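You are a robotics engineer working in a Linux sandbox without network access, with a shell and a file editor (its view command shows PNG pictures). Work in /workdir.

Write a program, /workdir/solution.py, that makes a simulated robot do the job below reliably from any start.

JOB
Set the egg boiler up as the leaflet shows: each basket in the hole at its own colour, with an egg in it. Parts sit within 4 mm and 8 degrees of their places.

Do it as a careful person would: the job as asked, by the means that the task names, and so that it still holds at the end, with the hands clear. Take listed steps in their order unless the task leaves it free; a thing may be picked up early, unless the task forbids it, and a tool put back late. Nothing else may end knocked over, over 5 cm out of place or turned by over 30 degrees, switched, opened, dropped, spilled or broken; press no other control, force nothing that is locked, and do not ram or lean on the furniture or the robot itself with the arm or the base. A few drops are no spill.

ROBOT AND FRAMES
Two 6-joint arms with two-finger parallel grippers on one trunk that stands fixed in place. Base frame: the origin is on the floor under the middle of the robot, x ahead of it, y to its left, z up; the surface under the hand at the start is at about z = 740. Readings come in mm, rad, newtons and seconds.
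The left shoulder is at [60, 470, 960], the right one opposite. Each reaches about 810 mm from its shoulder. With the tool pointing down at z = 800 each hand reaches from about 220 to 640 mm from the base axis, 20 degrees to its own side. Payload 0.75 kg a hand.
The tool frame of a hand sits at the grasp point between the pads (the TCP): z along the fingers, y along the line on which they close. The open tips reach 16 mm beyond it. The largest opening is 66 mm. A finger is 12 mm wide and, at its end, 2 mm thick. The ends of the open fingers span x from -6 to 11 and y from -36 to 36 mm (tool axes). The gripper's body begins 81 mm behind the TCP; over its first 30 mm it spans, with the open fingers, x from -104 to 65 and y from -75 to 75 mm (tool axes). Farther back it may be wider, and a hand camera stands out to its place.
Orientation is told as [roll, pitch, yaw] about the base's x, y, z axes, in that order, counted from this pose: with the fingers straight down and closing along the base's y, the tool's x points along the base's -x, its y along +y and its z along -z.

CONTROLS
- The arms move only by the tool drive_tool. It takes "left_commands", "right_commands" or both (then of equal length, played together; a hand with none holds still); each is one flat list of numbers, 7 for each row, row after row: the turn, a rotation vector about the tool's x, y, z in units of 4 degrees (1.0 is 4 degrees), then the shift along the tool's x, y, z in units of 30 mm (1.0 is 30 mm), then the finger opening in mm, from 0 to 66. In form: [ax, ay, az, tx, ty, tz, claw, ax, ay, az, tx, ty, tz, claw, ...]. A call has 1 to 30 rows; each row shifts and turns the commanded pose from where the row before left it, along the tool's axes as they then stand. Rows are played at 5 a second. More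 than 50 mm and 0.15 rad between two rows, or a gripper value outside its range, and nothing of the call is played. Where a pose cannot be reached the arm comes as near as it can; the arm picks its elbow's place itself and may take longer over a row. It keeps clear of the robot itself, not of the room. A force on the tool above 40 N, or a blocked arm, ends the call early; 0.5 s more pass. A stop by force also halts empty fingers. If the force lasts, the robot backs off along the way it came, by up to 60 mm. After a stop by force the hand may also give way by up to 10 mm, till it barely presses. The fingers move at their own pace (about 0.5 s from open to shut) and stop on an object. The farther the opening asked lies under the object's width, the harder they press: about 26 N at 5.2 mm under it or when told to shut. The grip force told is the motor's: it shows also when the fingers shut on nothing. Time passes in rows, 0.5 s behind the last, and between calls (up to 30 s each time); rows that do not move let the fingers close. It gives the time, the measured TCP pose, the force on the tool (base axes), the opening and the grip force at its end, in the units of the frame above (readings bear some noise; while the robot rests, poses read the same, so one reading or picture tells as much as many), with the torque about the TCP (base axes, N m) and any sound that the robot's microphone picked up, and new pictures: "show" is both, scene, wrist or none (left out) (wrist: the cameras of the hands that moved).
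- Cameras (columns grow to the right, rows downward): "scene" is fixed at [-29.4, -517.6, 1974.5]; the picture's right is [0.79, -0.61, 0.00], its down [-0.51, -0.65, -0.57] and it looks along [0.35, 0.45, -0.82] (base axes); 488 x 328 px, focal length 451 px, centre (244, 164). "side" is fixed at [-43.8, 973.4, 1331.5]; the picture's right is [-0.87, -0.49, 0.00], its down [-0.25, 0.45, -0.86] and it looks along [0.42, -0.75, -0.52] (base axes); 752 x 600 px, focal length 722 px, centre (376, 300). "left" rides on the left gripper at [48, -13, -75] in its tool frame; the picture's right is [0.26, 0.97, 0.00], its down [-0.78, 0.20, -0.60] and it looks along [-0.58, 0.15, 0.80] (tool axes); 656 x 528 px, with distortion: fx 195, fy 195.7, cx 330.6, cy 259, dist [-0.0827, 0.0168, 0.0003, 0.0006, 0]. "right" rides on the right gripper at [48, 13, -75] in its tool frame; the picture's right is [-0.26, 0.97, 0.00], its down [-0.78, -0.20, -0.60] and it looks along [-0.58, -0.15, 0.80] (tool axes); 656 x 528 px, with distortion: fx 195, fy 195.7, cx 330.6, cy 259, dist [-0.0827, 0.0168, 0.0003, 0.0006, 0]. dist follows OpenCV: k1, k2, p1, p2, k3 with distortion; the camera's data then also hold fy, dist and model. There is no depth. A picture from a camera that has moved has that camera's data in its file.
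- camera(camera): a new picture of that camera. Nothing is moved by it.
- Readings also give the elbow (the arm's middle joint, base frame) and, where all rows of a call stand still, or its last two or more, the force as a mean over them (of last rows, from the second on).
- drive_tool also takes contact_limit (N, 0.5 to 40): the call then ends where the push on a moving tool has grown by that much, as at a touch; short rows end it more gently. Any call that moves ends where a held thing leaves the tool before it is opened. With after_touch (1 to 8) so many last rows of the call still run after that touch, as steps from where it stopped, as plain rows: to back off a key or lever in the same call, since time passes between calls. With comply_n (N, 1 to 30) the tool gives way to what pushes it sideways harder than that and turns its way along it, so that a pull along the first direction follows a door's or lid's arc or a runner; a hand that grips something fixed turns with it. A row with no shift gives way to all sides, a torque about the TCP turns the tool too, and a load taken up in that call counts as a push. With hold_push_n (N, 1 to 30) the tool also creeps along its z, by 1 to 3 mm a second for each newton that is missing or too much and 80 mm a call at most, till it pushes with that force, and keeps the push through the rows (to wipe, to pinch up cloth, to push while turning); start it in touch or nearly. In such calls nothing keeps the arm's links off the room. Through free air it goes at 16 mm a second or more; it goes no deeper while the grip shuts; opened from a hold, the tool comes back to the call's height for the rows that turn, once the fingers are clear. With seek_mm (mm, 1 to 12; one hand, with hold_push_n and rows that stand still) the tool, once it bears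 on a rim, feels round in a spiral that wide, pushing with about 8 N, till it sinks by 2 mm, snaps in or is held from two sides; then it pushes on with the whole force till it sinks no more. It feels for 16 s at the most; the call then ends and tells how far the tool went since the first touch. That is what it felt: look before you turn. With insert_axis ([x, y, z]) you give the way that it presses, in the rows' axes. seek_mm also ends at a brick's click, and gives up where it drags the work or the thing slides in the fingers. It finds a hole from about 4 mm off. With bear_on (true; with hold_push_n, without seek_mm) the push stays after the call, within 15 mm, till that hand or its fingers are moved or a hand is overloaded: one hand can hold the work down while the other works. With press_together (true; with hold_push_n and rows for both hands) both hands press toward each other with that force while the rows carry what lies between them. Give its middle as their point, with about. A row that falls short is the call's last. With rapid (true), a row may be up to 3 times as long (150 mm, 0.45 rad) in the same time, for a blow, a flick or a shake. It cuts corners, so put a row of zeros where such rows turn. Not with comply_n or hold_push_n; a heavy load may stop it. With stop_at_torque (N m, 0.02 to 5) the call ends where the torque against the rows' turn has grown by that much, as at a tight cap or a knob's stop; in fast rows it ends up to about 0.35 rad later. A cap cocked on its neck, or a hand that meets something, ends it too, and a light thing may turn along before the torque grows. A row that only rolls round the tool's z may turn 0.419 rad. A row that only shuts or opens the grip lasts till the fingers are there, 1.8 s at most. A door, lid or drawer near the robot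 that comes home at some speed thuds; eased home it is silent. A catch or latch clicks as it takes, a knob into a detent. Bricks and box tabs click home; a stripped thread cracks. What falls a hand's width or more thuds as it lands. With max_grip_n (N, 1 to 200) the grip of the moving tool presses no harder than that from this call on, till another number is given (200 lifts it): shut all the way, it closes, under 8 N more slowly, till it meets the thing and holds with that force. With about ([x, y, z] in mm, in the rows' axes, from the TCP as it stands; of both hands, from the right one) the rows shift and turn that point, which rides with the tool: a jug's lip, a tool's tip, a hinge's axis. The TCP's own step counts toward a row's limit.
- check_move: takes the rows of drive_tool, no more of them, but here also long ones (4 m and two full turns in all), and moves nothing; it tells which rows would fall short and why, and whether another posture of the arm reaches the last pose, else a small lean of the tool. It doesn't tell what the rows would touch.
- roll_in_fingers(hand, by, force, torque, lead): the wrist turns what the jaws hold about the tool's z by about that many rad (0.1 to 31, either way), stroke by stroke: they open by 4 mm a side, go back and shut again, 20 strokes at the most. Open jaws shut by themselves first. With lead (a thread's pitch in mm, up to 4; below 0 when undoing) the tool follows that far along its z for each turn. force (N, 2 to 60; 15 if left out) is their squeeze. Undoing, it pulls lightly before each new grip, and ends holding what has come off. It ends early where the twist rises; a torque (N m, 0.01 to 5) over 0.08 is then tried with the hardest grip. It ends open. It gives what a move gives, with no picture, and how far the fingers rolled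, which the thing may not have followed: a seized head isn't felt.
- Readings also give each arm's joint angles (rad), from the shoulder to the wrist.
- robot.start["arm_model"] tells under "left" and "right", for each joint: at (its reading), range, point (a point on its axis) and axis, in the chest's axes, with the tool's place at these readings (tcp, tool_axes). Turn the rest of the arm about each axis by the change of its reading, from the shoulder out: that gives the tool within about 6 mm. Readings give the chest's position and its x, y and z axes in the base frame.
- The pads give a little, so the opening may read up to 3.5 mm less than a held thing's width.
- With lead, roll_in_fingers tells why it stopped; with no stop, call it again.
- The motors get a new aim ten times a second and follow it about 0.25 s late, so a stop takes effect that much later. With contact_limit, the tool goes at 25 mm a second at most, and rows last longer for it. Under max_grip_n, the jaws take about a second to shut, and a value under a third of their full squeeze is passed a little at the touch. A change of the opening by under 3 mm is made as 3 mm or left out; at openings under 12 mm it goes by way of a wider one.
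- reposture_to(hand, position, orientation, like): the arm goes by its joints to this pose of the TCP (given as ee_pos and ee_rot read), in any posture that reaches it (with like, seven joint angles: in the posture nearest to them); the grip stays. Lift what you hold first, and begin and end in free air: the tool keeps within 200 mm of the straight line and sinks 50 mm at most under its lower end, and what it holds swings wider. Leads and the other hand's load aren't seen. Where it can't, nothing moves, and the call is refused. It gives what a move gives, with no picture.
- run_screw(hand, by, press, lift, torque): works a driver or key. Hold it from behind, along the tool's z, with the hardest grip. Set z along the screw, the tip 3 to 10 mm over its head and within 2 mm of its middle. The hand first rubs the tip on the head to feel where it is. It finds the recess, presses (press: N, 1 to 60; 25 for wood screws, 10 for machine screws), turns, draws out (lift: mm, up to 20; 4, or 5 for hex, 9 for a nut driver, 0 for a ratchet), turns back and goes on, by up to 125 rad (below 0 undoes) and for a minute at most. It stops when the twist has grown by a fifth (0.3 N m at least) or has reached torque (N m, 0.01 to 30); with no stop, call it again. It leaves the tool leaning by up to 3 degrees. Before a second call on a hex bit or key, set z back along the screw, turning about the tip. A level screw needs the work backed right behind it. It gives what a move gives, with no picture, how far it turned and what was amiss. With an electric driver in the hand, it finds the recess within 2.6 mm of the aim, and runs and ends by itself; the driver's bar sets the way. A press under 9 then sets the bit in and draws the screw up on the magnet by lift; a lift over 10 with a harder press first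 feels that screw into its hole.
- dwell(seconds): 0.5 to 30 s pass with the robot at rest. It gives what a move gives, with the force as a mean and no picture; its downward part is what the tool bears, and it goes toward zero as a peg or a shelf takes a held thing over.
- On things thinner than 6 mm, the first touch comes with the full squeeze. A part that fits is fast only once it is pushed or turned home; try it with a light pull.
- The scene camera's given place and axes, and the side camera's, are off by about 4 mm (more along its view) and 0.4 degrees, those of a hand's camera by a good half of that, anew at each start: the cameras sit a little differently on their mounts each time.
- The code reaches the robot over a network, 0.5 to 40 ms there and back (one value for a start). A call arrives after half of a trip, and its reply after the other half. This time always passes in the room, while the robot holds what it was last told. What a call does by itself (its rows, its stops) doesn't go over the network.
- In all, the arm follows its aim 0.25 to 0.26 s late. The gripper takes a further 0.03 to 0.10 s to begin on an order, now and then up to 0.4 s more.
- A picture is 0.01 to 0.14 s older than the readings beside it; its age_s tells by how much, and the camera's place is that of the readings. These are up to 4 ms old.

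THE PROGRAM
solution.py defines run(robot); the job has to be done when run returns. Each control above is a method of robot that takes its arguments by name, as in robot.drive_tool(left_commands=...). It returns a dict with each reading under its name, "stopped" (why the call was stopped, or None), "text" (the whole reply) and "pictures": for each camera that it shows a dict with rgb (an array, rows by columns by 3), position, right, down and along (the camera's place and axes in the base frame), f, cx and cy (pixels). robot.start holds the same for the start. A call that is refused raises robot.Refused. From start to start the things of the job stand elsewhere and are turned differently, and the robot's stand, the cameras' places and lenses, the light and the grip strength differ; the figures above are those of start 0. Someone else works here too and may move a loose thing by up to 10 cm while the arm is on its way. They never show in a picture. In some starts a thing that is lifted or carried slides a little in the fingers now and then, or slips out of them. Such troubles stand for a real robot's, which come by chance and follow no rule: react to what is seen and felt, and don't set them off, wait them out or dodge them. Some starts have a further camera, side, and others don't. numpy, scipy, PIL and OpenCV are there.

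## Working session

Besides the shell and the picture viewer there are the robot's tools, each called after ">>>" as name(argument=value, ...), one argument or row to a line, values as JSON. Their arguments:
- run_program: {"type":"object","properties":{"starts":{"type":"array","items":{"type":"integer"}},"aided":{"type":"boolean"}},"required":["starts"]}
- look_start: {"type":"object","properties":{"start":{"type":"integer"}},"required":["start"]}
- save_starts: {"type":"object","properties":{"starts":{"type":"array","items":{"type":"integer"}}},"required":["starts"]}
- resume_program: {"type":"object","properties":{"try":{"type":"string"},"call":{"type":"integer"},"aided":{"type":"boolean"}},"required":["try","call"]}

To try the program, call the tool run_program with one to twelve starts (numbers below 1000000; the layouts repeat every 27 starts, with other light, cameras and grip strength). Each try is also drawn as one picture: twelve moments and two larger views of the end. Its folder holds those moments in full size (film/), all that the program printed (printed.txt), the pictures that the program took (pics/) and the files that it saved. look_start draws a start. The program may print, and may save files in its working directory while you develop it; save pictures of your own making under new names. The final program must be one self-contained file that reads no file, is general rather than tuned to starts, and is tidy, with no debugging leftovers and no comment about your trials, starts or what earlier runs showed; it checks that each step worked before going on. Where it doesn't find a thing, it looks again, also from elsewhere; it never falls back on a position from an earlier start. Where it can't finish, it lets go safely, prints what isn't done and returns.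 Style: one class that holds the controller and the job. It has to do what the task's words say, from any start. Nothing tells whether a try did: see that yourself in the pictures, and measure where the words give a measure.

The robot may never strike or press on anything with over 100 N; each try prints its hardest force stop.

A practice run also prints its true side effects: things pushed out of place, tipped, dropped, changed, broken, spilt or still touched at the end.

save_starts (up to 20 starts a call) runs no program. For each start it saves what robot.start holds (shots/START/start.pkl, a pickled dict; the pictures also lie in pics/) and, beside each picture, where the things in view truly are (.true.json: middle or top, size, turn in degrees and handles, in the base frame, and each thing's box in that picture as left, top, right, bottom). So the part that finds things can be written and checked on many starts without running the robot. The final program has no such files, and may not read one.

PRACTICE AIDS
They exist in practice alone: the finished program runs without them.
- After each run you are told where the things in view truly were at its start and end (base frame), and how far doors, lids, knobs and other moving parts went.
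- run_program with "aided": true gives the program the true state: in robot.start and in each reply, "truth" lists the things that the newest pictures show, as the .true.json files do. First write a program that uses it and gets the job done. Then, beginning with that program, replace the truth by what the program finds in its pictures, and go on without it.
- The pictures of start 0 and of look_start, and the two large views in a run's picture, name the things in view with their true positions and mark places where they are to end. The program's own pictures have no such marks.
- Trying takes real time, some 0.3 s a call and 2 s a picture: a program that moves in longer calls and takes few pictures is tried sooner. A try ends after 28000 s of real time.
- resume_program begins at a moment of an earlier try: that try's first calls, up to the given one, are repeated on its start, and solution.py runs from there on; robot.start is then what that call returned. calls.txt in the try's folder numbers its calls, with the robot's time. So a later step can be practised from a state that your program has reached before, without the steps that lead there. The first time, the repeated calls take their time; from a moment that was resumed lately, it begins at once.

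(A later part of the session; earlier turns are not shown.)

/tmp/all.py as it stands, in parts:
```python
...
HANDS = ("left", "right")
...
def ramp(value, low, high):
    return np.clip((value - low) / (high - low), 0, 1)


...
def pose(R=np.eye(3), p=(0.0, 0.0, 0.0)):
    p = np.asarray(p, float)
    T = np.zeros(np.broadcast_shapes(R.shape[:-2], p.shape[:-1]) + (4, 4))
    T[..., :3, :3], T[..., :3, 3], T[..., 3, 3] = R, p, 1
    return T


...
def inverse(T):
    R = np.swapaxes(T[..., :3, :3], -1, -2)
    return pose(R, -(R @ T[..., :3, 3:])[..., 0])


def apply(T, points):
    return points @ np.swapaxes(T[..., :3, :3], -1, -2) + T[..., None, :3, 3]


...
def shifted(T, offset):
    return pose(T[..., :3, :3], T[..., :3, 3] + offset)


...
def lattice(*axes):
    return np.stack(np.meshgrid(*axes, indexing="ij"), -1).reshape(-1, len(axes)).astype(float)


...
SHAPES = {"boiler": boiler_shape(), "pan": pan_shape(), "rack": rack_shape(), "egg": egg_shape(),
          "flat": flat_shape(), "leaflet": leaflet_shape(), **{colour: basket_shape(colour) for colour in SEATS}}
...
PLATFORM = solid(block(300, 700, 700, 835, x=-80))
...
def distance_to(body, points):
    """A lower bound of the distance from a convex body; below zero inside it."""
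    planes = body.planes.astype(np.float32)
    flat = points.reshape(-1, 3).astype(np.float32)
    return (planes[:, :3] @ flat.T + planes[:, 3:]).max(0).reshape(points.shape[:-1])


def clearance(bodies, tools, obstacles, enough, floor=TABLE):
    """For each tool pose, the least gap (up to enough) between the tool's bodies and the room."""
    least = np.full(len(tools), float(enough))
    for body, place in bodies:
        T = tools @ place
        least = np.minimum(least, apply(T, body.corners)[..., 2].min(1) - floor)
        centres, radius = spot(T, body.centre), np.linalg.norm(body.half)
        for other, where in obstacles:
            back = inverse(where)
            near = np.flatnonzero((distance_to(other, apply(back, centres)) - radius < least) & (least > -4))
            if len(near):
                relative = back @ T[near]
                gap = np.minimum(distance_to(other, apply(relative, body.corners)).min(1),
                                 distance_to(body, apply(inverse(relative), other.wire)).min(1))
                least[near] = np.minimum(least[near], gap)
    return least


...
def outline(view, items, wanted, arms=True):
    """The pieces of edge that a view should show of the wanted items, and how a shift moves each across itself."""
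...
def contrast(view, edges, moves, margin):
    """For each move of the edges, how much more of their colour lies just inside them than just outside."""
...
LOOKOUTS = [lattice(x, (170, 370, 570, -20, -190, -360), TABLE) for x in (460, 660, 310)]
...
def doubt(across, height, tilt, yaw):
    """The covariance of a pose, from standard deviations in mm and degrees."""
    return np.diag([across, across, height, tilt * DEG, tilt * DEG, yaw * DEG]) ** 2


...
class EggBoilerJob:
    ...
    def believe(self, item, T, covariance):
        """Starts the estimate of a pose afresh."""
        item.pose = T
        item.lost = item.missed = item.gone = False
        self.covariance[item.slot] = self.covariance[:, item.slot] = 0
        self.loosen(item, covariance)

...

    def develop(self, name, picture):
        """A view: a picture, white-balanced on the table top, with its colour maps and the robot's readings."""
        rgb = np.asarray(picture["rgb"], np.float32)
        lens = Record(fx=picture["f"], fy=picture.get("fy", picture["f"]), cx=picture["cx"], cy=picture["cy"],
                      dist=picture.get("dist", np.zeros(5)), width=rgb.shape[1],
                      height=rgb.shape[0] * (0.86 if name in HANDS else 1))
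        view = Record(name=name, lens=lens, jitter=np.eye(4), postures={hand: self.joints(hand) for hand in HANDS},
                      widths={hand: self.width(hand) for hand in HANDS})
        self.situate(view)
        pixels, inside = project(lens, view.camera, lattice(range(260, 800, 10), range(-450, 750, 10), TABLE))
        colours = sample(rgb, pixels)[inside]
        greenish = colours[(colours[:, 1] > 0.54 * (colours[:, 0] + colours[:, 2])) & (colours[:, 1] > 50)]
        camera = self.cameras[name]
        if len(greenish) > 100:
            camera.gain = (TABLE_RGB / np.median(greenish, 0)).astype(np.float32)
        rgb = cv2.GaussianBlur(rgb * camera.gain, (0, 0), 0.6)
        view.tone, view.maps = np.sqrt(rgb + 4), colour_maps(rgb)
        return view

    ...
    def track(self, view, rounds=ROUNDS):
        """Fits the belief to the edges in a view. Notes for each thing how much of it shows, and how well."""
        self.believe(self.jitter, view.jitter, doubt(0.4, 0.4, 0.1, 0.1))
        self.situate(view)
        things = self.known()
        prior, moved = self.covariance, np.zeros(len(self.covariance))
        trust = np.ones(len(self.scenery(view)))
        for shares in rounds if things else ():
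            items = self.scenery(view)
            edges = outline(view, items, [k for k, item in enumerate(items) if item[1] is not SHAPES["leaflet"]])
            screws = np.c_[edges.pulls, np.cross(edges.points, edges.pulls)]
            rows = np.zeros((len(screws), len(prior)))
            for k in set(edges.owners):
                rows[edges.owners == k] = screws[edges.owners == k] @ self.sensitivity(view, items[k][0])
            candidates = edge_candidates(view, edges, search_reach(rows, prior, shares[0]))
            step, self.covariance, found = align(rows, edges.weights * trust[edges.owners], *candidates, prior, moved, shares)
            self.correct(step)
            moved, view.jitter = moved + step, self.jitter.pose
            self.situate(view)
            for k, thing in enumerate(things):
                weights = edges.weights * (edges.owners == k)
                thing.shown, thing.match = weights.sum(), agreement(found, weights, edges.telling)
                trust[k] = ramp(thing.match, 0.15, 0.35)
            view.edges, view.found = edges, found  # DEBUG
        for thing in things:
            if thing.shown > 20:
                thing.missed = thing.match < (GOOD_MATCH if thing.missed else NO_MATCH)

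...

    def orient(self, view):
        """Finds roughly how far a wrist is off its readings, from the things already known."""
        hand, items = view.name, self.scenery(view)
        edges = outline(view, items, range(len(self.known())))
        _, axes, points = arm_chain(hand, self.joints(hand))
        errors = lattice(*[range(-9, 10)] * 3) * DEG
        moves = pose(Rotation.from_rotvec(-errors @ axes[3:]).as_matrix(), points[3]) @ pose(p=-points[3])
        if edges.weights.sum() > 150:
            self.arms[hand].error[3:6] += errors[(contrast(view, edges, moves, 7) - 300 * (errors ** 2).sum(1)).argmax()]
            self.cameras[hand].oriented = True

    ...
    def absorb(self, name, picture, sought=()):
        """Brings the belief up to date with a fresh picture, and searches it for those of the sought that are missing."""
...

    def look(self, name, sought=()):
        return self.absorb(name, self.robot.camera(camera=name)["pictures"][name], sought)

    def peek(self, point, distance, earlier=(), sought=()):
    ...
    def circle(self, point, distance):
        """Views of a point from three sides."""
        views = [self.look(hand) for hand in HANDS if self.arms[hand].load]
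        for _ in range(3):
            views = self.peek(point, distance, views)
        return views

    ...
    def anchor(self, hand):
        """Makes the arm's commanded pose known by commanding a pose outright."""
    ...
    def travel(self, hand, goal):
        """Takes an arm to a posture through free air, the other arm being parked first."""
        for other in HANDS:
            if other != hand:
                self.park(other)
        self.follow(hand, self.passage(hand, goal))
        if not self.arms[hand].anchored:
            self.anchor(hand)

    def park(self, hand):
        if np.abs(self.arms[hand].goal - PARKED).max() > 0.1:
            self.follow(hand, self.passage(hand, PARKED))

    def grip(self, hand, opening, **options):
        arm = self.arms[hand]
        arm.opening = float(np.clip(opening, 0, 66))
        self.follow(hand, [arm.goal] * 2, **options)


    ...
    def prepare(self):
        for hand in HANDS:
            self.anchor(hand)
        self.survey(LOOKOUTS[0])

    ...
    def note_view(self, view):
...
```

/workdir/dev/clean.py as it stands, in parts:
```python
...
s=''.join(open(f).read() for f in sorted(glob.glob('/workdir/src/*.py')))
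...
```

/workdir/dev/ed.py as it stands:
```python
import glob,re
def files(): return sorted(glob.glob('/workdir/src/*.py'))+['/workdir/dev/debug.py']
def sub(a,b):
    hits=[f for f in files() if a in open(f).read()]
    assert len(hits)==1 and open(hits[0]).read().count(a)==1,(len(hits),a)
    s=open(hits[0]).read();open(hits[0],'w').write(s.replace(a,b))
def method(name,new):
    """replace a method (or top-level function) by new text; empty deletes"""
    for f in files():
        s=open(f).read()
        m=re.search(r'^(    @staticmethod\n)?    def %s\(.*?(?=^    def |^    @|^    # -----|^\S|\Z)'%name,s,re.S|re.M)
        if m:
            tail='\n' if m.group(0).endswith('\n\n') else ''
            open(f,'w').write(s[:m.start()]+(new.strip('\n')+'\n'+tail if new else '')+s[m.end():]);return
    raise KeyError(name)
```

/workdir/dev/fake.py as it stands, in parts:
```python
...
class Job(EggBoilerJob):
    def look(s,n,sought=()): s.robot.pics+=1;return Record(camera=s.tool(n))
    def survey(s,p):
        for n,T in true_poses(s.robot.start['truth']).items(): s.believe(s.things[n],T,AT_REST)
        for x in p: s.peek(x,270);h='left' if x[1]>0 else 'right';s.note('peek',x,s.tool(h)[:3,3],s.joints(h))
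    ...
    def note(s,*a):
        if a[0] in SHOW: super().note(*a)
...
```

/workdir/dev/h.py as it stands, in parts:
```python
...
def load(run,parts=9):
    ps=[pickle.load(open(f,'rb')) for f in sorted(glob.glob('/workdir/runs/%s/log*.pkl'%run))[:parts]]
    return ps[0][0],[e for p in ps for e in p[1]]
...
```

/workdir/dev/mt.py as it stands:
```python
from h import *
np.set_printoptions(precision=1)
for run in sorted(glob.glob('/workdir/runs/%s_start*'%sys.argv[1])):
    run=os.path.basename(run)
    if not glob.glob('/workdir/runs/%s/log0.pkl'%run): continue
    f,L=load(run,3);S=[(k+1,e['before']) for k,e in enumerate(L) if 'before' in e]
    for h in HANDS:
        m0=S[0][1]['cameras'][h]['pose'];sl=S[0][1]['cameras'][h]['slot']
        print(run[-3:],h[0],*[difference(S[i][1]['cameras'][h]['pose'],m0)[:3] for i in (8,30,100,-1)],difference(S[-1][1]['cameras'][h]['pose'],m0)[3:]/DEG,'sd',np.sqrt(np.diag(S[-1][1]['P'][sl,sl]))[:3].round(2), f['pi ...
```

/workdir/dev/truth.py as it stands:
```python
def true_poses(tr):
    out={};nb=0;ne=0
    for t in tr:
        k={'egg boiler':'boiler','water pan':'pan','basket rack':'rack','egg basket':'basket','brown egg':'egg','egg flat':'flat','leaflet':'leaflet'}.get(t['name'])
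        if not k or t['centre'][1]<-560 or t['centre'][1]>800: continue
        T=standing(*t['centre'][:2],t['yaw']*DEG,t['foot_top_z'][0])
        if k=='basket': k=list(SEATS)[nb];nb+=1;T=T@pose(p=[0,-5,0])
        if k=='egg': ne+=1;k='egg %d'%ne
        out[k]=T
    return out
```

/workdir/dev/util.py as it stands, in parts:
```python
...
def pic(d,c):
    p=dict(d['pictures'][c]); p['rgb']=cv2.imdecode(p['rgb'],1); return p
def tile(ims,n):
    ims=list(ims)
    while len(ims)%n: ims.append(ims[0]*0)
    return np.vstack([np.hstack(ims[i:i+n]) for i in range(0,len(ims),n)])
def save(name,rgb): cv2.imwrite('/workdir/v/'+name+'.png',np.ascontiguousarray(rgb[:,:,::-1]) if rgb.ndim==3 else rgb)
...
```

View /workdir/v/show.png

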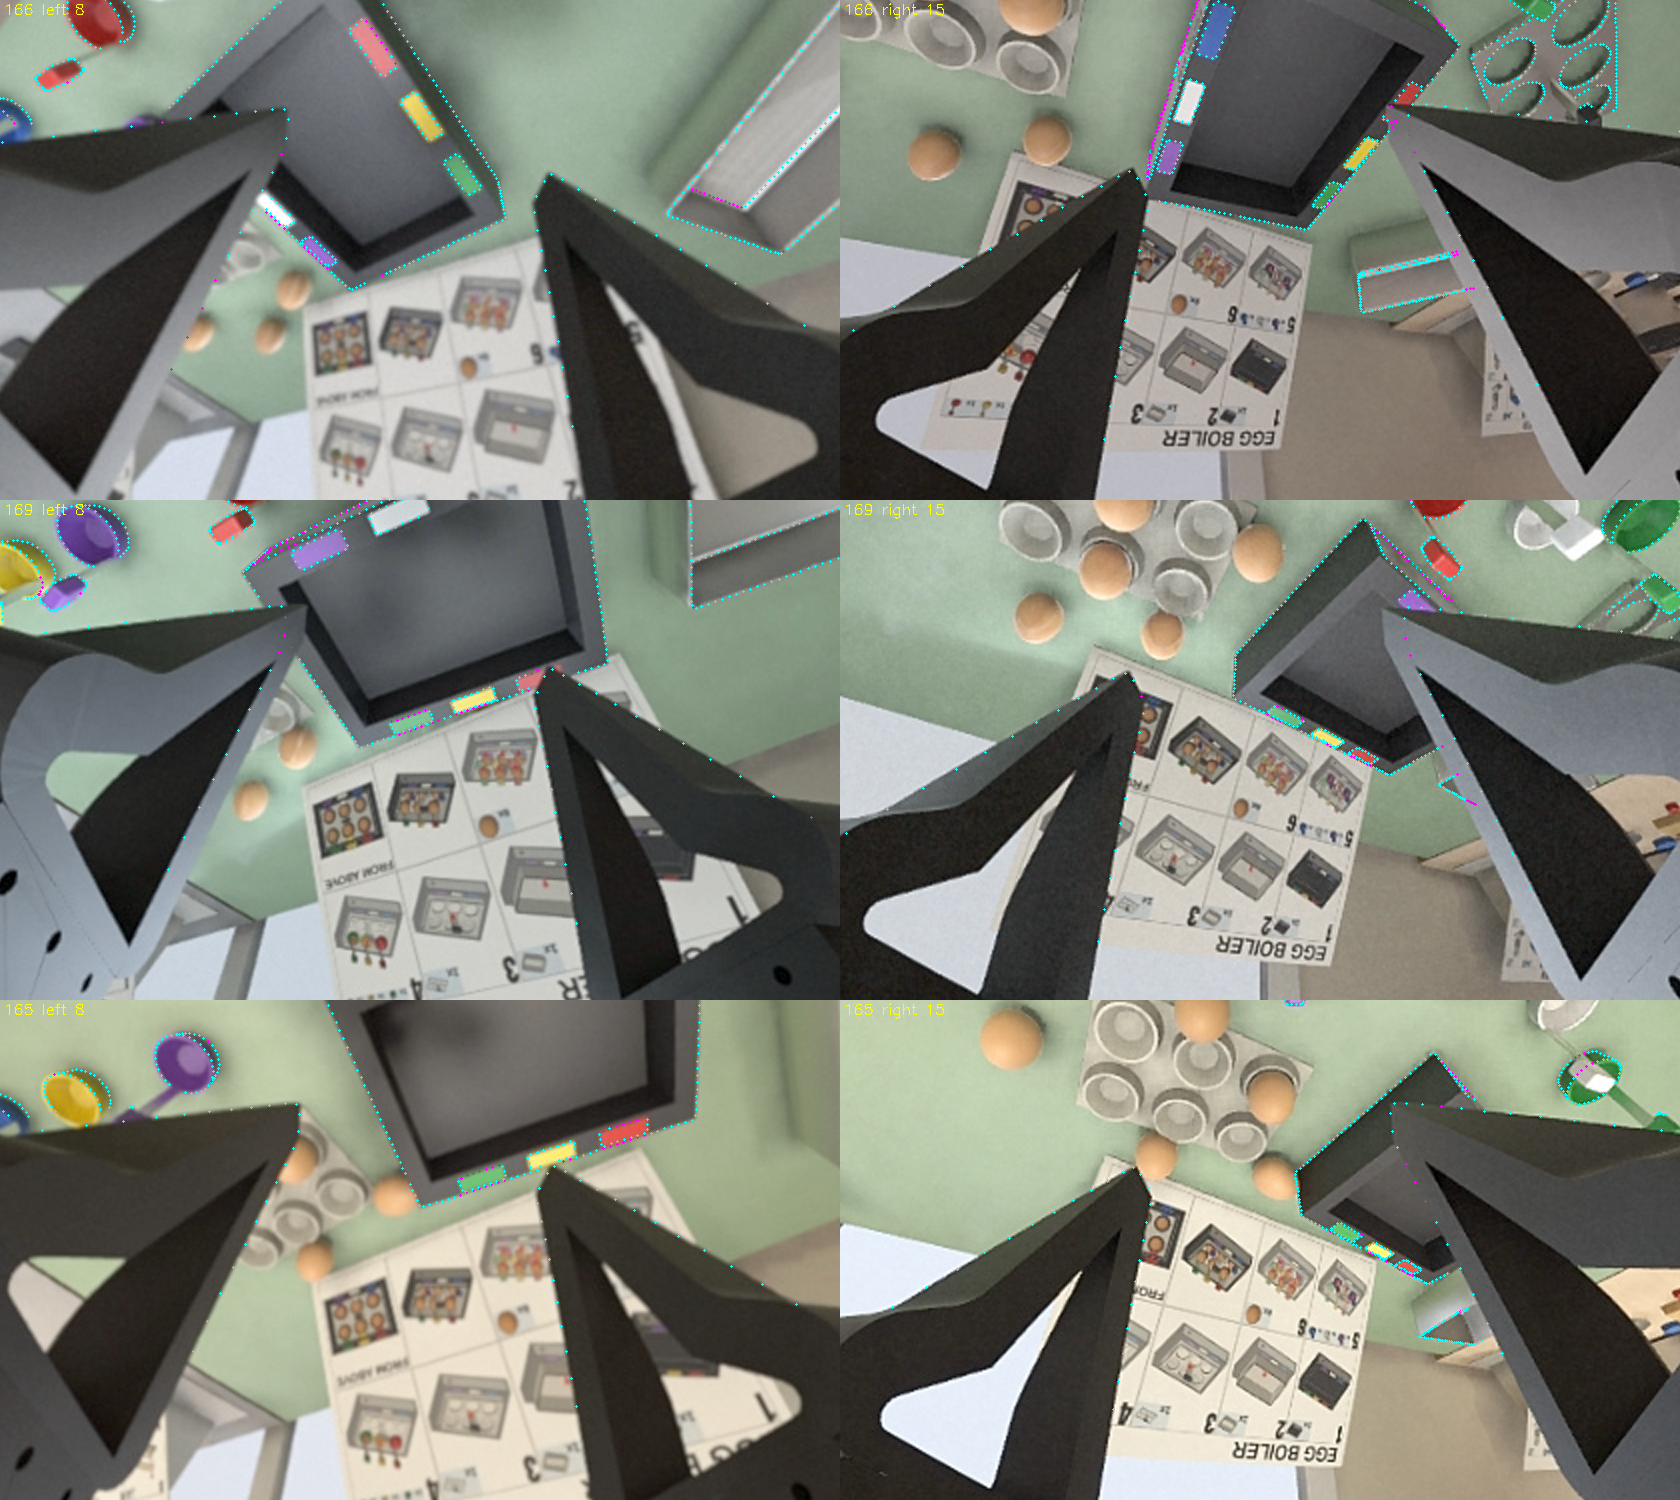

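```bash
cd /workdir && export OMP_NUM_THREADS=1 OPENBLAS_NUM_THREADS=1 && python3 - <<'E'
import sys; sys.path.insert(0,'dev')
from ed import *
sub('''    def orient(self, view):''','''    def calibrate(self, hand):
        """Finds where a hand's camera sits, from what changes in its picture as the fingers close half way."""
        camera, views = self.cameras[hand], []
        for opening in (66, 32):
            self.grip(hand, opening)
            views.append(self.develop(hand, self.picture(hand)))
        wide, view = views
        view.maps["black"] = ramp(np.linalg.norm(view.tone - wide.tone, axis=2), 0.6, 1.4)
        edges = outline(view, view.robot, range(len(view.robot)))
        shifts = lattice(*[np.arange(-9, 9.1, 0.75)] * 3)
        moves = pose(p=-shifts @ view.tools[hand][:3, :3].T)
        scores = sum(contrast(view, edges, moves, margin) for margin in (0.7, 1.4, 2.1)) - 0.02 * (shifts ** 2).sum(1)
        self.note("mount", hand, shifts[scores.argmax()], scores.max(), edges.weights.sum())
        self.believe(camera, shifted(camera.pose, shifts[scores.argmax()]), doubt(0.6, 0.8, 0.2, 0.2))
        self.track(view)
        self.note_view(view)

    def orient(self, view):''')
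sub('''    def look(self, name, sought=()):
        return self.absorb(name, self.robot.camera(camera=name)["pictures"][name], sought)
''','''    def look(self, name, sought=()):
        return self.absorb(name, self.picture(name), sought)
''')
sub('''    def develop(self, name, picture):''','''    def picture(self, name):
        return self.robot.camera(camera=name)["pictures"][name]

    def develop(self, name, picture):''')
sub("for shares in rounds if things else ():","for shares in rounds if things or view.name in HANDS else ():")
sub('''            self.anchor(hand)
        self.survey(LOOKOUTS[0])''','''            self.anchor(hand)
            self.park(hand)
            self.calibrate(hand)
        self.survey(LOOKOUTS[0])''')
sub('''            if len(near):
                relative = back @ T[near]
                gap = np.minimum(distance_to(other, apply(relative, body.corners)).min(1),
                                 distance_to(body, apply(inverse(relative), other.wire)).min(1))
                least[near] = np.minimum(least[near], gap)''','''            for first in range(0, len(near), 500):
                batch = near[first:first + 500]
                relative = back @ T[batch]
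                gap = np.minimum(distance_to(other, apply(relative, body.corners)).min(1),
                                 distance_to(body, apply(inverse(relative), other.wire)).min(1))
                least[batch] = np.minimum(least[batch], gap)''')
E
cat > dev/exp11.py <<'E'


def main(job):
    job.prepare()
    for hand in HANDS:
        job.look(hand)
E
cat build.sh; cat dev/fake.py; ./build.sh dev/exp11.py; python3 - <<'E'
import sys; sys.path.insert(0,'/workdir/dev')
from h import *
print({n:[len(b.wire) for b in s.bulk] for n,s in SHAPES.items()},len(PLATFORM.wire))
E
```

```text
#!/bin/sh
# debug build; ./build.sh clean makes the final program
cd /workdir
if [ "$1" = clean ]; then python3 dev/clean.py; else cat src/*.py dev/debug.py $1 | grep -v '# CLEAN$' > solution.py; fi
python3 -m py_compile solution.py
from h import *
from d1 import truth_of
class Fake:
    Refused=KeyError
    def __init__(s,k):
        s.start=pickle.load(open('/workdir/shots/%d/start.pkl'%k,'rb'))
        trs=[json.load(open(f))['things'] for f in glob.glob('/workdir/shots/%d/pics/*.true.json'%k)]
        s.start['truth']=max(trs,key=lambda t:len(true_poses(t)))
        s.r=dict(s.start);s.pics=0;s.calls=0
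    def upd(s,n):
        s.r=dict(s.r);s.r['clock']+=n*.2+.5;s.calls+=1
        for h,a in s.job.arms.items():
            s.r[h+'_joint angles']=np.insert(a.goal*JOINT_SIGN[h],2,0)
            s.r[h+'_gripper_width']=a.opening if a.opening else s.w
        return s.r
    def reposture_to(s,**k): return s.upd(3)
    def drive_tool(s,**k): return s.upd(len(k.get('left_commands',k.get('right_commands')))/7)
class Job(EggBoilerJob):
    def look(s,n,sought=()): s.robot.pics+=1;return Record(camera=s.tool(n))
    def survey(s,p):
        for n,T in true_poses(s.robot.start['truth']).items(): s.believe(s.things[n],T,AT_REST)
        for x in p: s.peek(x,270);h='left' if x[1]>0 else 'right';s.note('peek',x,s.tool(h)[:3,3],s.joints(h))
    def review(s): pass
    def inspect(s,t): t.vague=t.missed=False
    def seize(s,t,r): s.robot.w=r.width;super().seize(t,r)
    def note(s,*a):
        if a[0] in SHOW: super().note(*a)
SHOW=sys.argv[2].split(',')+['SETBACK']
for k in map(int,sys.argv[1].split(',')):
    f=Fake(k);f.job=Job(f);t0=time.time();f.job.run();print(k,'clock',f.r['clock'],'pics',f.pics,'calls',f.calls,'cpu',time.time()-t0,len(f.job.known()),'tries',sum(f.job.tries.values()),flush=True)
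{'boiler': [190, 232, 190, 232], 'pan': [155, 199, 155, 199], 'rack': [240, 68, 56], 'egg': [468], 'flat': [232, 144, 144, 144, 144, 144, 144], 'leaflet': [544], 'red': [160, 60, 52], 'yellow': [160, 60, 52], 'green': [160, 60, 52], 'blue': [160, 60, 52], 'white': [160, 60, 52], 'purple': [160, 60, 52]} 1436
```

```bash
cd /workdir && sed -i 's/    def review(s): pass/    def review(s): pass\n    def calibrate(s,h): pass/' dev/fake.py; rm -rf runs/01[0-7]_*/pics runs/01[0-7]_*/log*.pkl runs/019_*/pics; df -h /workdir | tail -1
```

```text
/dev/vda        252G  2.8G   79G   4% /
```

>>> run_program(
  starts=[166,169,122,121,171,172],
  aided=true,
)

```text
start 166: the program ran to its end; ended at 69 s after 29 calls; force stops 0; side effects: none; picture: runs/020_start166/film.png
truly, at the start (base frame, mm): egg boiler middle [524.0, 40.0, 774.0], turned 4.0 degrees; water pan middle [688.0, 402.0, 775.0], turned 132.0 degrees; basket rack middle [382.0, 307.0, 786.0], turned 67.0 degrees; egg basket middle [318.0, -91.0, 791.0], turned -96.0 degrees; egg basket middle [426.0, -274.0, 791.0], turned 171.0 degrees; egg basket middle [319.0, 126.0, 791.0], turned -85.0 degrees; egg basket middle [312.0, -285.0, 791.0], turned -23.0 degrees; egg basket middle [329.0, 43.0, 791.0], turned -137.0 degrees; egg basket middle [413.0, -144.0, 791.0], turned 17.0 degrees; brown egg middle [517.0, -174.0, 772.0], turned -90.0 degrees; brown egg middle [517.0, -240.0, 772.0], turned -90.0 degrees; brown egg middle [582.0, -400.0, 768.0], turned -140.0 degrees; brown egg middle [652.0, -149.0, 768.0], turned -107.0 degrees; brown egg middle [712.0, -250.0, 768.0], turned 5.0 degrees; brown egg middle [659.0, -357.0, 768.0], turned -111.0 degrees; egg flat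 middle [550.0, -240.0, 749.0], turned -90.0 degrees
truly, at the end (base frame, mm): egg boiler middle [524.0, 40.0, 774.0], turned 4.0 degrees; water pan middle [688.0, 402.0, 775.0], turned 132.0 degrees; basket rack middle [382.0, 307.0, 786.0], turned 67.0 degrees; egg basket middle [318.0, -91.0, 791.0], turned -96.0 degrees; egg basket middle [426.0, -274.0, 791.0], turned 171.0 degrees; egg basket middle [319.0, 126.0, 791.0], turned -85.0 degrees; egg basket middle [312.0, -285.0, 791.0], turned -23.0 degrees; egg basket middle [329.0, 43.0, 791.0], turned -137.0 degrees; egg basket middle [413.0, -144.0, 791.0], turned 17.0 degrees; brown egg middle [517.0, -174.0, 772.0], turned -90.0 degrees; brown egg middle [517.0, -240.0, 772.0], turned -90.0 degrees; brown egg middle [582.0, -400.0, 768.0], turned -140.0 degrees; brown egg middle [652.0, -149.0, 768.0], turned -107.0 degrees; brown egg middle [712.0, -250.0, 768.0], turned 5.0 degrees; brown egg middle [659.0, -357.0, 768.0], turned -111.0 degrees; egg flat middle [550.0, -240.0, 749.0], turned -90.0 degrees

start 169: the program ran to its end; ended at 70 s after 29 calls; force stops 0; side effects: none; picture: runs/020_start169/film.png
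truly, at the start (base frame, mm): egg boiler middle [539.0, 152.0, 774.0], turned -96.0 degrees; water pan middle [567.0, 452.0, 775.0], turned 84.0 degrees; basket rack middle [371.0, 413.0, 786.0], turned 101.0 degrees; egg basket middle [380.0, 66.0, 791.0], turned -92.0 degrees; egg basket middle [330.0, -162.0, 791.0], turned -56.0 degrees; egg basket middle [302.0, 236.0, 791.0], turned -94.0 degrees; egg basket middle [372.0, -315.0, 791.0], turned 6.0 degrees; egg basket middle [344.0, 154.0, 791.0], turned 175.0 degrees; egg basket middle [349.0, -78.0, 791.0], turned -83.0 degrees; brown egg middle [493.0, -27.0, 768.0], turned 159.0 degrees; brown egg middle [506.0, -137.0, 772.0], turned -87.0 degrees; brown egg middle [471.0, -267.0, 768.0], turned -160.0 degrees; brown egg middle [614.0, -65.0, 768.0], turned -67.0 degrees; brown egg middle [572.0, -133.0, 772.0], turned -87.0 degrees; brown egg middle [656.0, -178.0, 768.0], turned -30.0 degrees; egg flat middle [539.0, -135.0, 749.0], turned -87.0 degrees
truly, at the end (base frame, mm): egg boiler middle [539.0, 152.0, 774.0], turned -96.0 degrees; water pan middle [567.0, 452.0, 775.0], turned 84.0 degrees; basket rack middle [371.0, 413.0, 786.0], turned 101.0 degrees; egg basket middle [380.0, 66.0, 791.0], turned -92.0 degrees; egg basket middle [330.0, -162.0, 791.0], turned -56.0 degrees; egg basket middle [302.0, 236.0, 791.0], turned -94.0 degrees; egg basket middle [372.0, -315.0, 791.0], turned 6.0 degrees; egg basket middle [344.0, 154.0, 791.0], turned 175.0 degrees; egg basket middle [349.0, -78.0, 791.0], turned -83.0 degrees; brown egg middle [493.0, -27.0, 768.0], turned 159.0 degrees; brown egg middle [506.0, -137.0, 772.0], turned -87.0 degrees; brown egg middle [471.0, -267.0, 768.0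], turned -160.0 degrees; brown egg middle [614.0, -65.0, 768.0], turned -67.0 degrees; brown egg middle [572.0, -133.0, 772.0], turned -87.0 degrees; brown egg middle [656.0, -178.0, 768.0], turned -30.0 degrees; egg flat middle [539.0, -135.0, 749.0], turned -87.0 degrees

start 122: the program ran to its end; ended at 70 s after 29 calls; force stops 0; side effects: none; picture: runs/020_start122/film.png
truly, at the start (base frame, mm): egg boiler middle [478.0, 307.0, 774.0], turned -90.0 degrees; water pan middle [579.0, 658.0, 775.0], turned 85.0 degrees; basket rack middle [336.0, 576.0, 786.0], turned -78.0 degrees; egg basket middle [298.0, 136.0, 791.0], turned -143.0 degrees; egg basket middle [335.0, -19.0, 791.0], turned -60.0 degrees; egg basket middle [297.0, 386.0, 791.0], turned -116.0 degrees; egg basket middle [324.0, -146.0, 791.0], turned 113.0 degrees; egg basket middle [294.0, 252.0, 791.0], turned 13.0 degrees; egg basket middle [377.0, 107.0, 791.0], turned 0.0 degrees; brown egg middle [467.0, 76.0, 772.0], turned -90.0 degrees; brown egg middle [467.0, 10.0, 772.0], turned -90.0 degrees; brown egg middle [500.0, -173.0, 768.0], turned -45.0 degrees; brown egg middle [600.0, 83.0, 768.0], turned 103.0 degrees; brown egg middle [533.0, 10.0, 772.0], turned -90.0 degrees; brown egg middle [637.0, -31.0, 768.0], turned 38.0 degrees; egg flat middle [500.0, 10.0, 749.0], turned -90.0 degrees
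truly, at the end (base frame, mm): egg boiler middle [478.0, 307.0, 774.0], turned -90.0 degrees; water pan middle [579.0, 658.0, 775.0], turned 85.0 degrees; basket rack middle [336.0, 576.0, 786.0], turned -78.0 degrees; egg basket middle [298.0, 136.0, 791.0], turned -143.0 degrees; egg basket middle [335.0, -19.0, 791.0], turned -60.0 degrees; egg basket middle [297.0, 386.0, 791.0], turned -116.0 degrees; egg basket middle [324.0, -146.0, 791.0], turned 113.0 degrees; egg basket middle [294.0, 252.0, 791.0], turned 13.0 degrees; egg basket middle [377.0, 107.0, 791.0], turned 0.0 degrees; brown egg middle [467.0, 76.0, 772.0], turned -90.0 degrees; brown egg middle [467.0, 10.0, 772.0], turned -90.0 degrees; brown egg middle [500.0, -173.0, 768.0], turned -45.0 degrees; brown egg middle [600.0, 83.0, 768.0], turned 103.0 degrees; brown egg middle [533.0, 10.0, 772.0], turned -90.0 degrees; brown egg middle [637.0, -31.0, 768.0], turned 38.0 degrees; hopper lid middle [525.0, -552.0, 756.0], turned -90.0 degrees

start 121: the program ran to its end; ended at 70 s after 29 calls; force stops 0; side effects: none; picture: runs/020_start121/film.png
truly, at the start (base frame, mm): egg boiler middle [535.0, 208.0, 774.0], turned 173.0 degrees; water pan middle [533.0, 497.0, 775.0], turned 90.0 degrees; basket rack middle [359.0, 555.0, 786.0], turned -86.0 degrees; egg basket middle [327.0, 129.0, 791.0], turned 127.0 degrees; egg basket middle [352.0, -36.0, 791.0], turned -98.0 degrees; egg basket middle [380.0, 376.0, 791.0], turned -106.0 degrees; egg basket middle [332.0, -118.0, 791.0], turned -76.0 degrees; egg basket middle [332.0, 214.0, 791.0], turned -88.0 degrees; egg basket middle [413.0, 46.0, 791.0], turned -86.0 degrees; brown egg middle [503.0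, 20.0, 772.0], turned -86.0 degrees; brown egg middle [507.0, -46.0, 772.0], turned -86.0 degrees; brown egg middle [434.0, -132.0, 768.0], turned -140.0 degrees; brown egg middle [569.0, 24.0, 772.0], turned -86.0 degrees; brown egg middle [670.0, -73.0, 768.0], turned 82.0 degrees; brown egg middle [619.0, -173.0, 768.0], turned 14.0 degrees; egg flat middle [540.0, -44.0, 749.0], turned -86.0 degrees
truly, at the end (base frame, mm): egg boiler middle [535.0, 208.0, 774.0], turned 173.0 degrees; water pan middle [533.0, 497.0, 775.0], turned 90.0 degrees; basket rack middle [359.0, 555.0, 786.0], turned -86.0 degrees; egg basket middle [327.0, 129.0, 791.0], turned 127.0 degrees; egg basket middle [352.0, -36.0, 791.0], turned -98.0 degrees; egg basket middle [380.0, 376.0, 791.0], turned -106.0 degrees; egg basket middle [332.0, -118.0, 791.0], turned -76.0 degrees; egg basket middle [332.0, 214.0, 791.0], turned -88.0 degrees; egg basket middle [413.0, 46.0, 791.0], turned -86.0 degrees; brown egg middle [503.0, 20.0, 772.0], turned -86.0 degrees; brown egg middle [507.0, -46.0, 772.0], turned -86.0 degrees; brown egg middle [434.0, -132.0, 768.0], turned -140.0 degrees; brown egg middle [569.0, 24.0, 772.0], turned -86.0 degrees; brown egg middle [670.0, -73.0, 768.0], turned 82.0 degrees; brown egg middle [619.0, -173.0, 768.0], turned 14.0 degrees; hopper lid middle [575.0, -602.0, 756.0], turned -90.0 degrees

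start 171: the program ran to its end; ended at 68 s after 29 calls; force stops 0; side effects: none; picture: runs/020_start171/film.png
truly, at the start (base frame, mm): egg boiler middle [533.0, 59.0, 774.0], turned -76.0 degrees; water pan middle [635.0, 421.0, 775.0], turned 103.0 degrees; basket rack middle [391.0, 449.0, 786.0], turned -116.0 degrees; egg basket middle [330.0, -54.0, 791.0], turned -92.0 degrees; egg basket middle [335.0, -242.0, 791.0], turned 169.0 degrees; egg basket middle [311.0, 156.0, 791.0], turned -74.0 degrees; egg basket middle [369.0, -335.0, 791.0], turned -103.0 degrees; egg basket middle [344.0, 79.0, 791.0], turned -180.0 degrees; egg basket middle [416.0, -155.0, 791.0], turned -156.0 degrees; brown egg middle [516.0, -176.0, 772.0], turned -92.0 degrees; brown egg middle [513.0, -242.0, 772.0], turned -92.0 degrees; brown egg middle [552.0, -413.0, 768.0], turned -118.0 degrees; brown egg middle [690.0, -197.0, 768.0], turned 159.0 degrees; brown egg middle [579.0, -245.0, 772.0], turned -92.0 degrees; brown egg middle [700.0, -280.0, 768.0], turned 169.0 degrees; egg flat middle [546.0, -244.0, 749.0], turned -92.0 degrees
truly, at the end (base frame, mm): egg boiler middle [533.0, 59.0, 774.0], turned -76.0 degrees; water pan middle [635.0, 421.0, 775.0], turned 103.0 degrees; basket rack middle [391.0, 449.0, 786.0], turned -116.0 degrees; egg basket middle [330.0, -54.0, 791.0], turned -92.0 degrees; egg basket middle [335.0, -242.0, 791.0], turned 169.0 degrees; egg basket middle [311.0, 156.0, 791.0], turned -74.0 degrees; egg basket middle [369.0, -335.0, 791.0], turned -103.0 degrees; egg basket middle [344.0, 79.0, 791.0], turned -180.0 degrees; egg basket middle [416.0, -155.0, 791.0], turned -156.0 degrees; brown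 egg middle [516.0, -176.0, 772.0], turned -92.0 degrees; brown egg middle [513.0, -242.0, 772.0], turned -92.0 degrees; brown egg middle [552.0, -413.0, 768.0], turned -118.0 degrees; brown egg middle [690.0, -197.0, 768.0], turned 159.0 degrees; brown egg middle [579.0, -245.0, 772.0], turned -92.0 degrees; brown egg middle [700.0, -280.0, 768.0], turned 169.0 degrees; egg flat middle [546.0, -244.0, 749.0], turned -92.0 degrees

start 172: the program ran to its end; ended at 70 s after 29 calls; force stops 0; side effects: none; picture: runs/020_start172/film.png
truly, at the start (base frame, mm): egg boiler middle [477.0, 181.0, 774.0], turned -96.0 degrees; water pan middle [557.0, 532.0, 775.0], turned 83.0 degrees; basket rack middle [322.0, 502.0, 786.0], turned -110.0 degrees; egg basket middle [315.0, 89.0, 791.0], turned -95.0 degrees; egg basket middle [347.0, -127.0, 791.0], turned -150.0 degrees; egg basket middle [270.0, 310.0, 791.0], turned -156.0 degrees; egg basket middle [295.0, -252.0, 791.0], turned -144.0 degrees; egg basket middle [307.0, 192.0, 791.0], turned 73.0 degrees; egg basket middle [313.0, -9.0, 791.0], turned 82.0 degrees; brown egg middle [460.0, -15.0, 772.0], turned -94.0 degrees; brown egg middle [522.0, -84.0, 772.0], turned -39.0 degrees; brown egg middle [451.0, -256.0, 768.0], turned -99.0 degrees; brown egg middle [593.0, -33.0, 768.0], turned 41.0 degrees; brown egg middle [624.0, -126.0, 768.0], turned -10.0 degrees; brown egg middle [534.0, -265.0, 768.0], turned 78.0 degrees; egg flat middle [489.0, -83.0, 749.0], turned -94.0 degrees
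truly, at the end (base frame, mm): egg boiler middle [477.0, 181.0, 774.0], turned -96.0 degrees; water pan middle [557.0, 532.0, 775.0], turned 83.0 degrees; basket rack middle [322.0, 502.0, 786.0], turned -110.0 degrees; egg basket middle [315.0, 89.0, 791.0], turned -95.0 degrees; egg basket middle [347.0, -127.0, 791.0], turned -150.0 degrees; egg basket middle [270.0, 310.0, 791.0], turned -156.0 degrees; egg basket middle [295.0, -252.0, 791.0], turned -144.0 degrees; egg basket middle [307.0, 192.0, 791.0], turned 73.0 degrees; egg basket middle [313.0, -9.0, 791.0], turned 82.0 degrees; brown egg middle [460.0, -15.0, 772.0], turned -94.0 degrees; brown egg middle [522.0, -84.0, 772.0], turned -39.0 degrees; brown egg middle [451.0, -256.0, 768.0], turned -99.0 degrees; brown egg middle [593.0, -33.0, 768.0], turned 41.0 degrees; brown egg middle [624.0, -126.0, 768.0], turned -10.0 degrees; brown egg middle [534.0, -265.0, 768.0], turned 78.0 degrees; egg flat middle [489.0, -83.0, 749.0], turned -94.0 degrees
```

```bash
cd /workdir && export OMP_NUM_THREADS=1 OPENBLAS_NUM_THREADS=1; grep -H mount runs/020_*/notes.txt | cut -c15-100; sed -i 's/for i in (8,30,100,-1)/for i in (4,-1)/' dev/mt.py; python3 dev/mt.py 020; python3 - <<'E'
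import sys; sys.path.insert(0,'dev')
from h import *
ims=[]
for st in (166,169,122,121):
    f,L=load('020_start%d'%st,1)
    for h in HANDS:
        k,e=[(k,e) for k,e in enumerate(L) if e['call']=='camera' and e['args']['camera']==h and 'edges' in e][0]
        im=pic(e['reply'],h)['rgb'];sc=1.6
        im=cv2.resize((255*(im/255.)**.75).astype(np.uint8),None,fx=sc,fy=sc,interpolation=cv2.INTER_CUBIC)
        for u,q in zip(*e['edges']): cv2.circle(im,tuple(int(x) for x in (u+.5)*sc),1,(0,255,255) if q>.5 else (255,0,255),-1)
        im=im[270:620,320:740].copy();cv2.putText(im,'%d %s %d'%(st,h,k+1),(3,14),0,.5,(255,255,0),1);ims.append(im)
save('show',tile(ims,4))
E
```

```text
121/notes.txt:[6 6] mount left [ 1.5  0.  -6.8] 90.21 47.54
121/notes.txt:[12 12] mount right [ 3.   0.8 -6. ] 88.15 47.55
122/notes.txt:[6 5] mount left [ 3.  -4.5 -6.8] 85.01 47.55
122/notes.txt:[12 12] mount right [2.2 0.8 8.2] 77.22 47.55
166/notes.txt:[6 7] mount left [3.  1.5 9. ] 87.84 47.55
166/notes.txt:[12 13] mount right [ 2.2  0.8 -2.2] 90.87 47.56
169/notes.txt:[6 7] mount left [ 3.  -1.5 -6.8] 90.06 47.55
169/notes.txt:[12 14] mount right [ 2.2  1.5 -1.5] 86.17 47.56
171/notes.txt:[6 7] mount left [-0.8 -0.8 -9. ] 80.37 47.55
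171/notes.txt:[12 12] mount right [ 6.  -0.8 -9. ] 83.18 47.55
172/notes.txt:[6 6] mount left [-3.8  0.8 -6.8] 94.41 47.55
172/notes.txt:[12 13] mount right [ 2.2 -0.8 -9. ] 89.89 47.55
121 l [ 1.7  0.4 -4.6] [ 0.7  0.6 -0.7] [-0.  -0.2 -0. ] sd [0.1 0.2 0.2] 195.0
121 r [ 2.9  0.4 -5.3] [ 1.8  0.1 -2.6] [-0.2 -0.   0.3] sd [0.1 0.2 0.2] 195.0
122 l [ 3.  -4.2 -3.9] [ 1.3 -3.4  0.7] [ 0.3  0.  -0. ] sd [0.1 0.2 0.2] 195.0
122 r [1.6 0.8 8.3] [2.3 1.2 6.8] [ 0.  -0.1  0.1] sd [0.1 0.2 0.2] 195.0
166 l [1.8 1.8 8.7] [1.4 2.1 8.7] [0.2 0.  0.1] sd [0.1 0.2 0.2] 195.0
166 r [ 1.9  0.7 -1.3] [1.2 0.4 0.7] [-0.2 -0.2 -0. ] sd [0.1 0.2 0.2] 195.0
169 l [ 3.1 -1.4 -5.5] [ 2.  -1.2 -2.9] [ 0.1  0.1 -0.1] sd [0.1 0.2 0.2] 195.0
169 r [ 2.   1.6 -0.9] [0.9 1.4 0.8] [-0.   0.3 -0.1] sd [0.1 0.2 0.2] 195.0
171 l [ 0.2 -1.  -8.7] [-0.4 -0.7 -6.6] [0.1 0.1 0. ] sd [0.2 0.2 0.3] 195.0
171 r [ 6.1 -1.2 -6.2] [ 4.9 -1.3 -2.3] [ 0.1 -0.2 -0. ] sd [0.1 0.2 0.2] 195.0
172 l [-3.4  0.8 -7. ] [-4.1  1.  -4.7] [-0.1 -0.   0.1] sd [0.2 0.2 0.3] 195.0
172 r [ 2.1 -1.2 -6.2] [ 0.4 -1.3 -1.3] [ 0.  -0.   0.2] sd [0.1 0.2 0.2] 195.0
```

View /workdir/v/show.png

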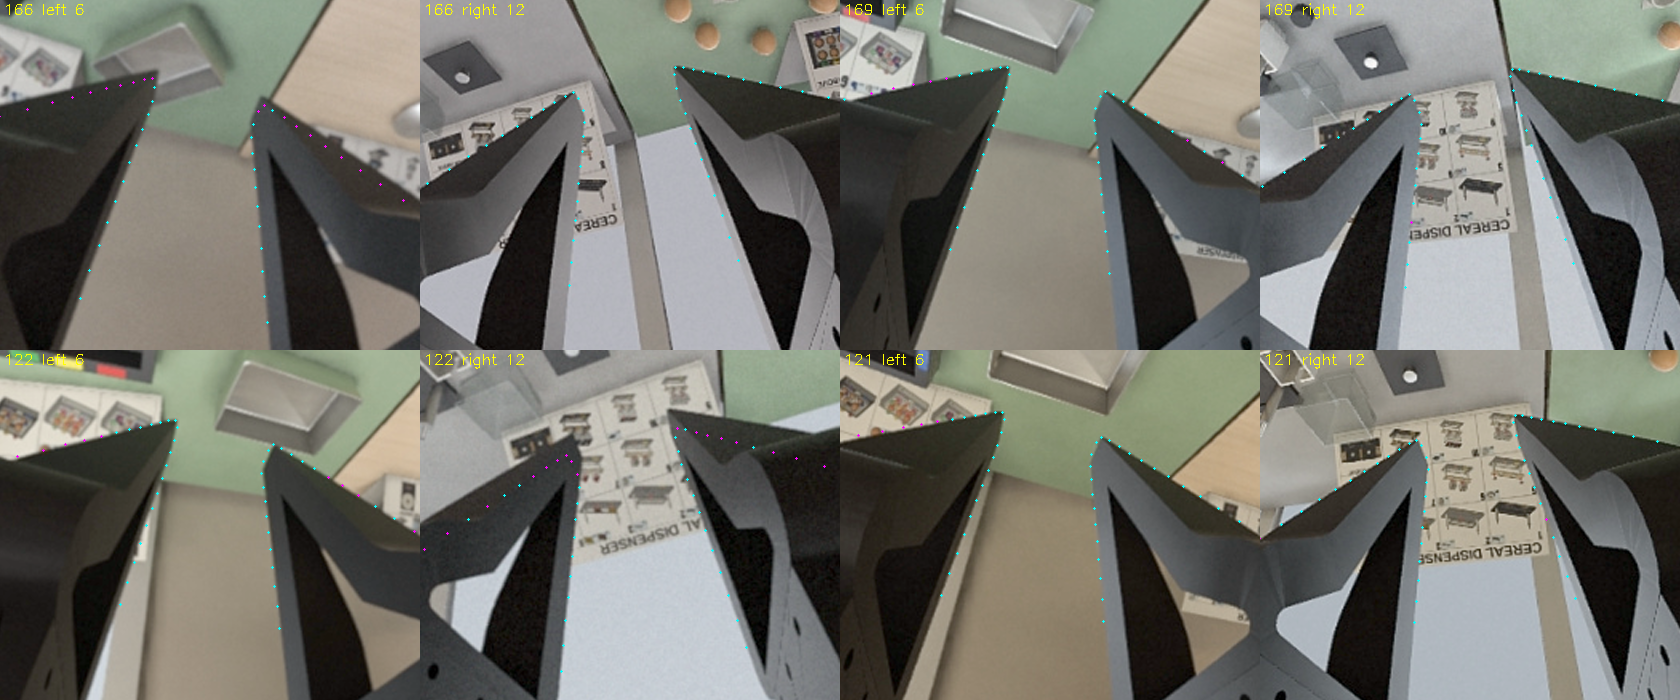

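```bash
cd /workdir && export OMP_NUM_THREADS=1 OPENBLAS_NUM_THREADS=1 && python3 - <<'E'
import sys; sys.path.insert(0,'dev')
from h import *
ims=[]
for st,h in ((166,'left'),(122,'right'),(171,'left')):
    f,L=load('020_start%d'%st,1)
    es=[(k,e) for k,e in enumerate(L) if e['call']=='camera' and e['args']['camera']==h][:2]
    a,b=[pic(e['reply'],h)['rgb'] for k,e in es];print([L[k-1]['reply'][h+'_gripper_width'] for k,e in es])
    ta,tb=[np.sqrt(cv2.GaussianBlur(x.astype(np.float32),(0,0),.6)+4) for x in (a,b)]
    d=(255*ramp(np.linalg.norm(ta-tb,axis=2),.6,1.4)).astype(np.uint8)[...,None].repeat(3,2)
    ims+=[x[150:420,130:530] for x in (a,b,d)]
save('show',tile(ims,3))
E
```

```text
[66.0, 32.0]
[65.9, 32.0]
[66.1, 31.9]
```

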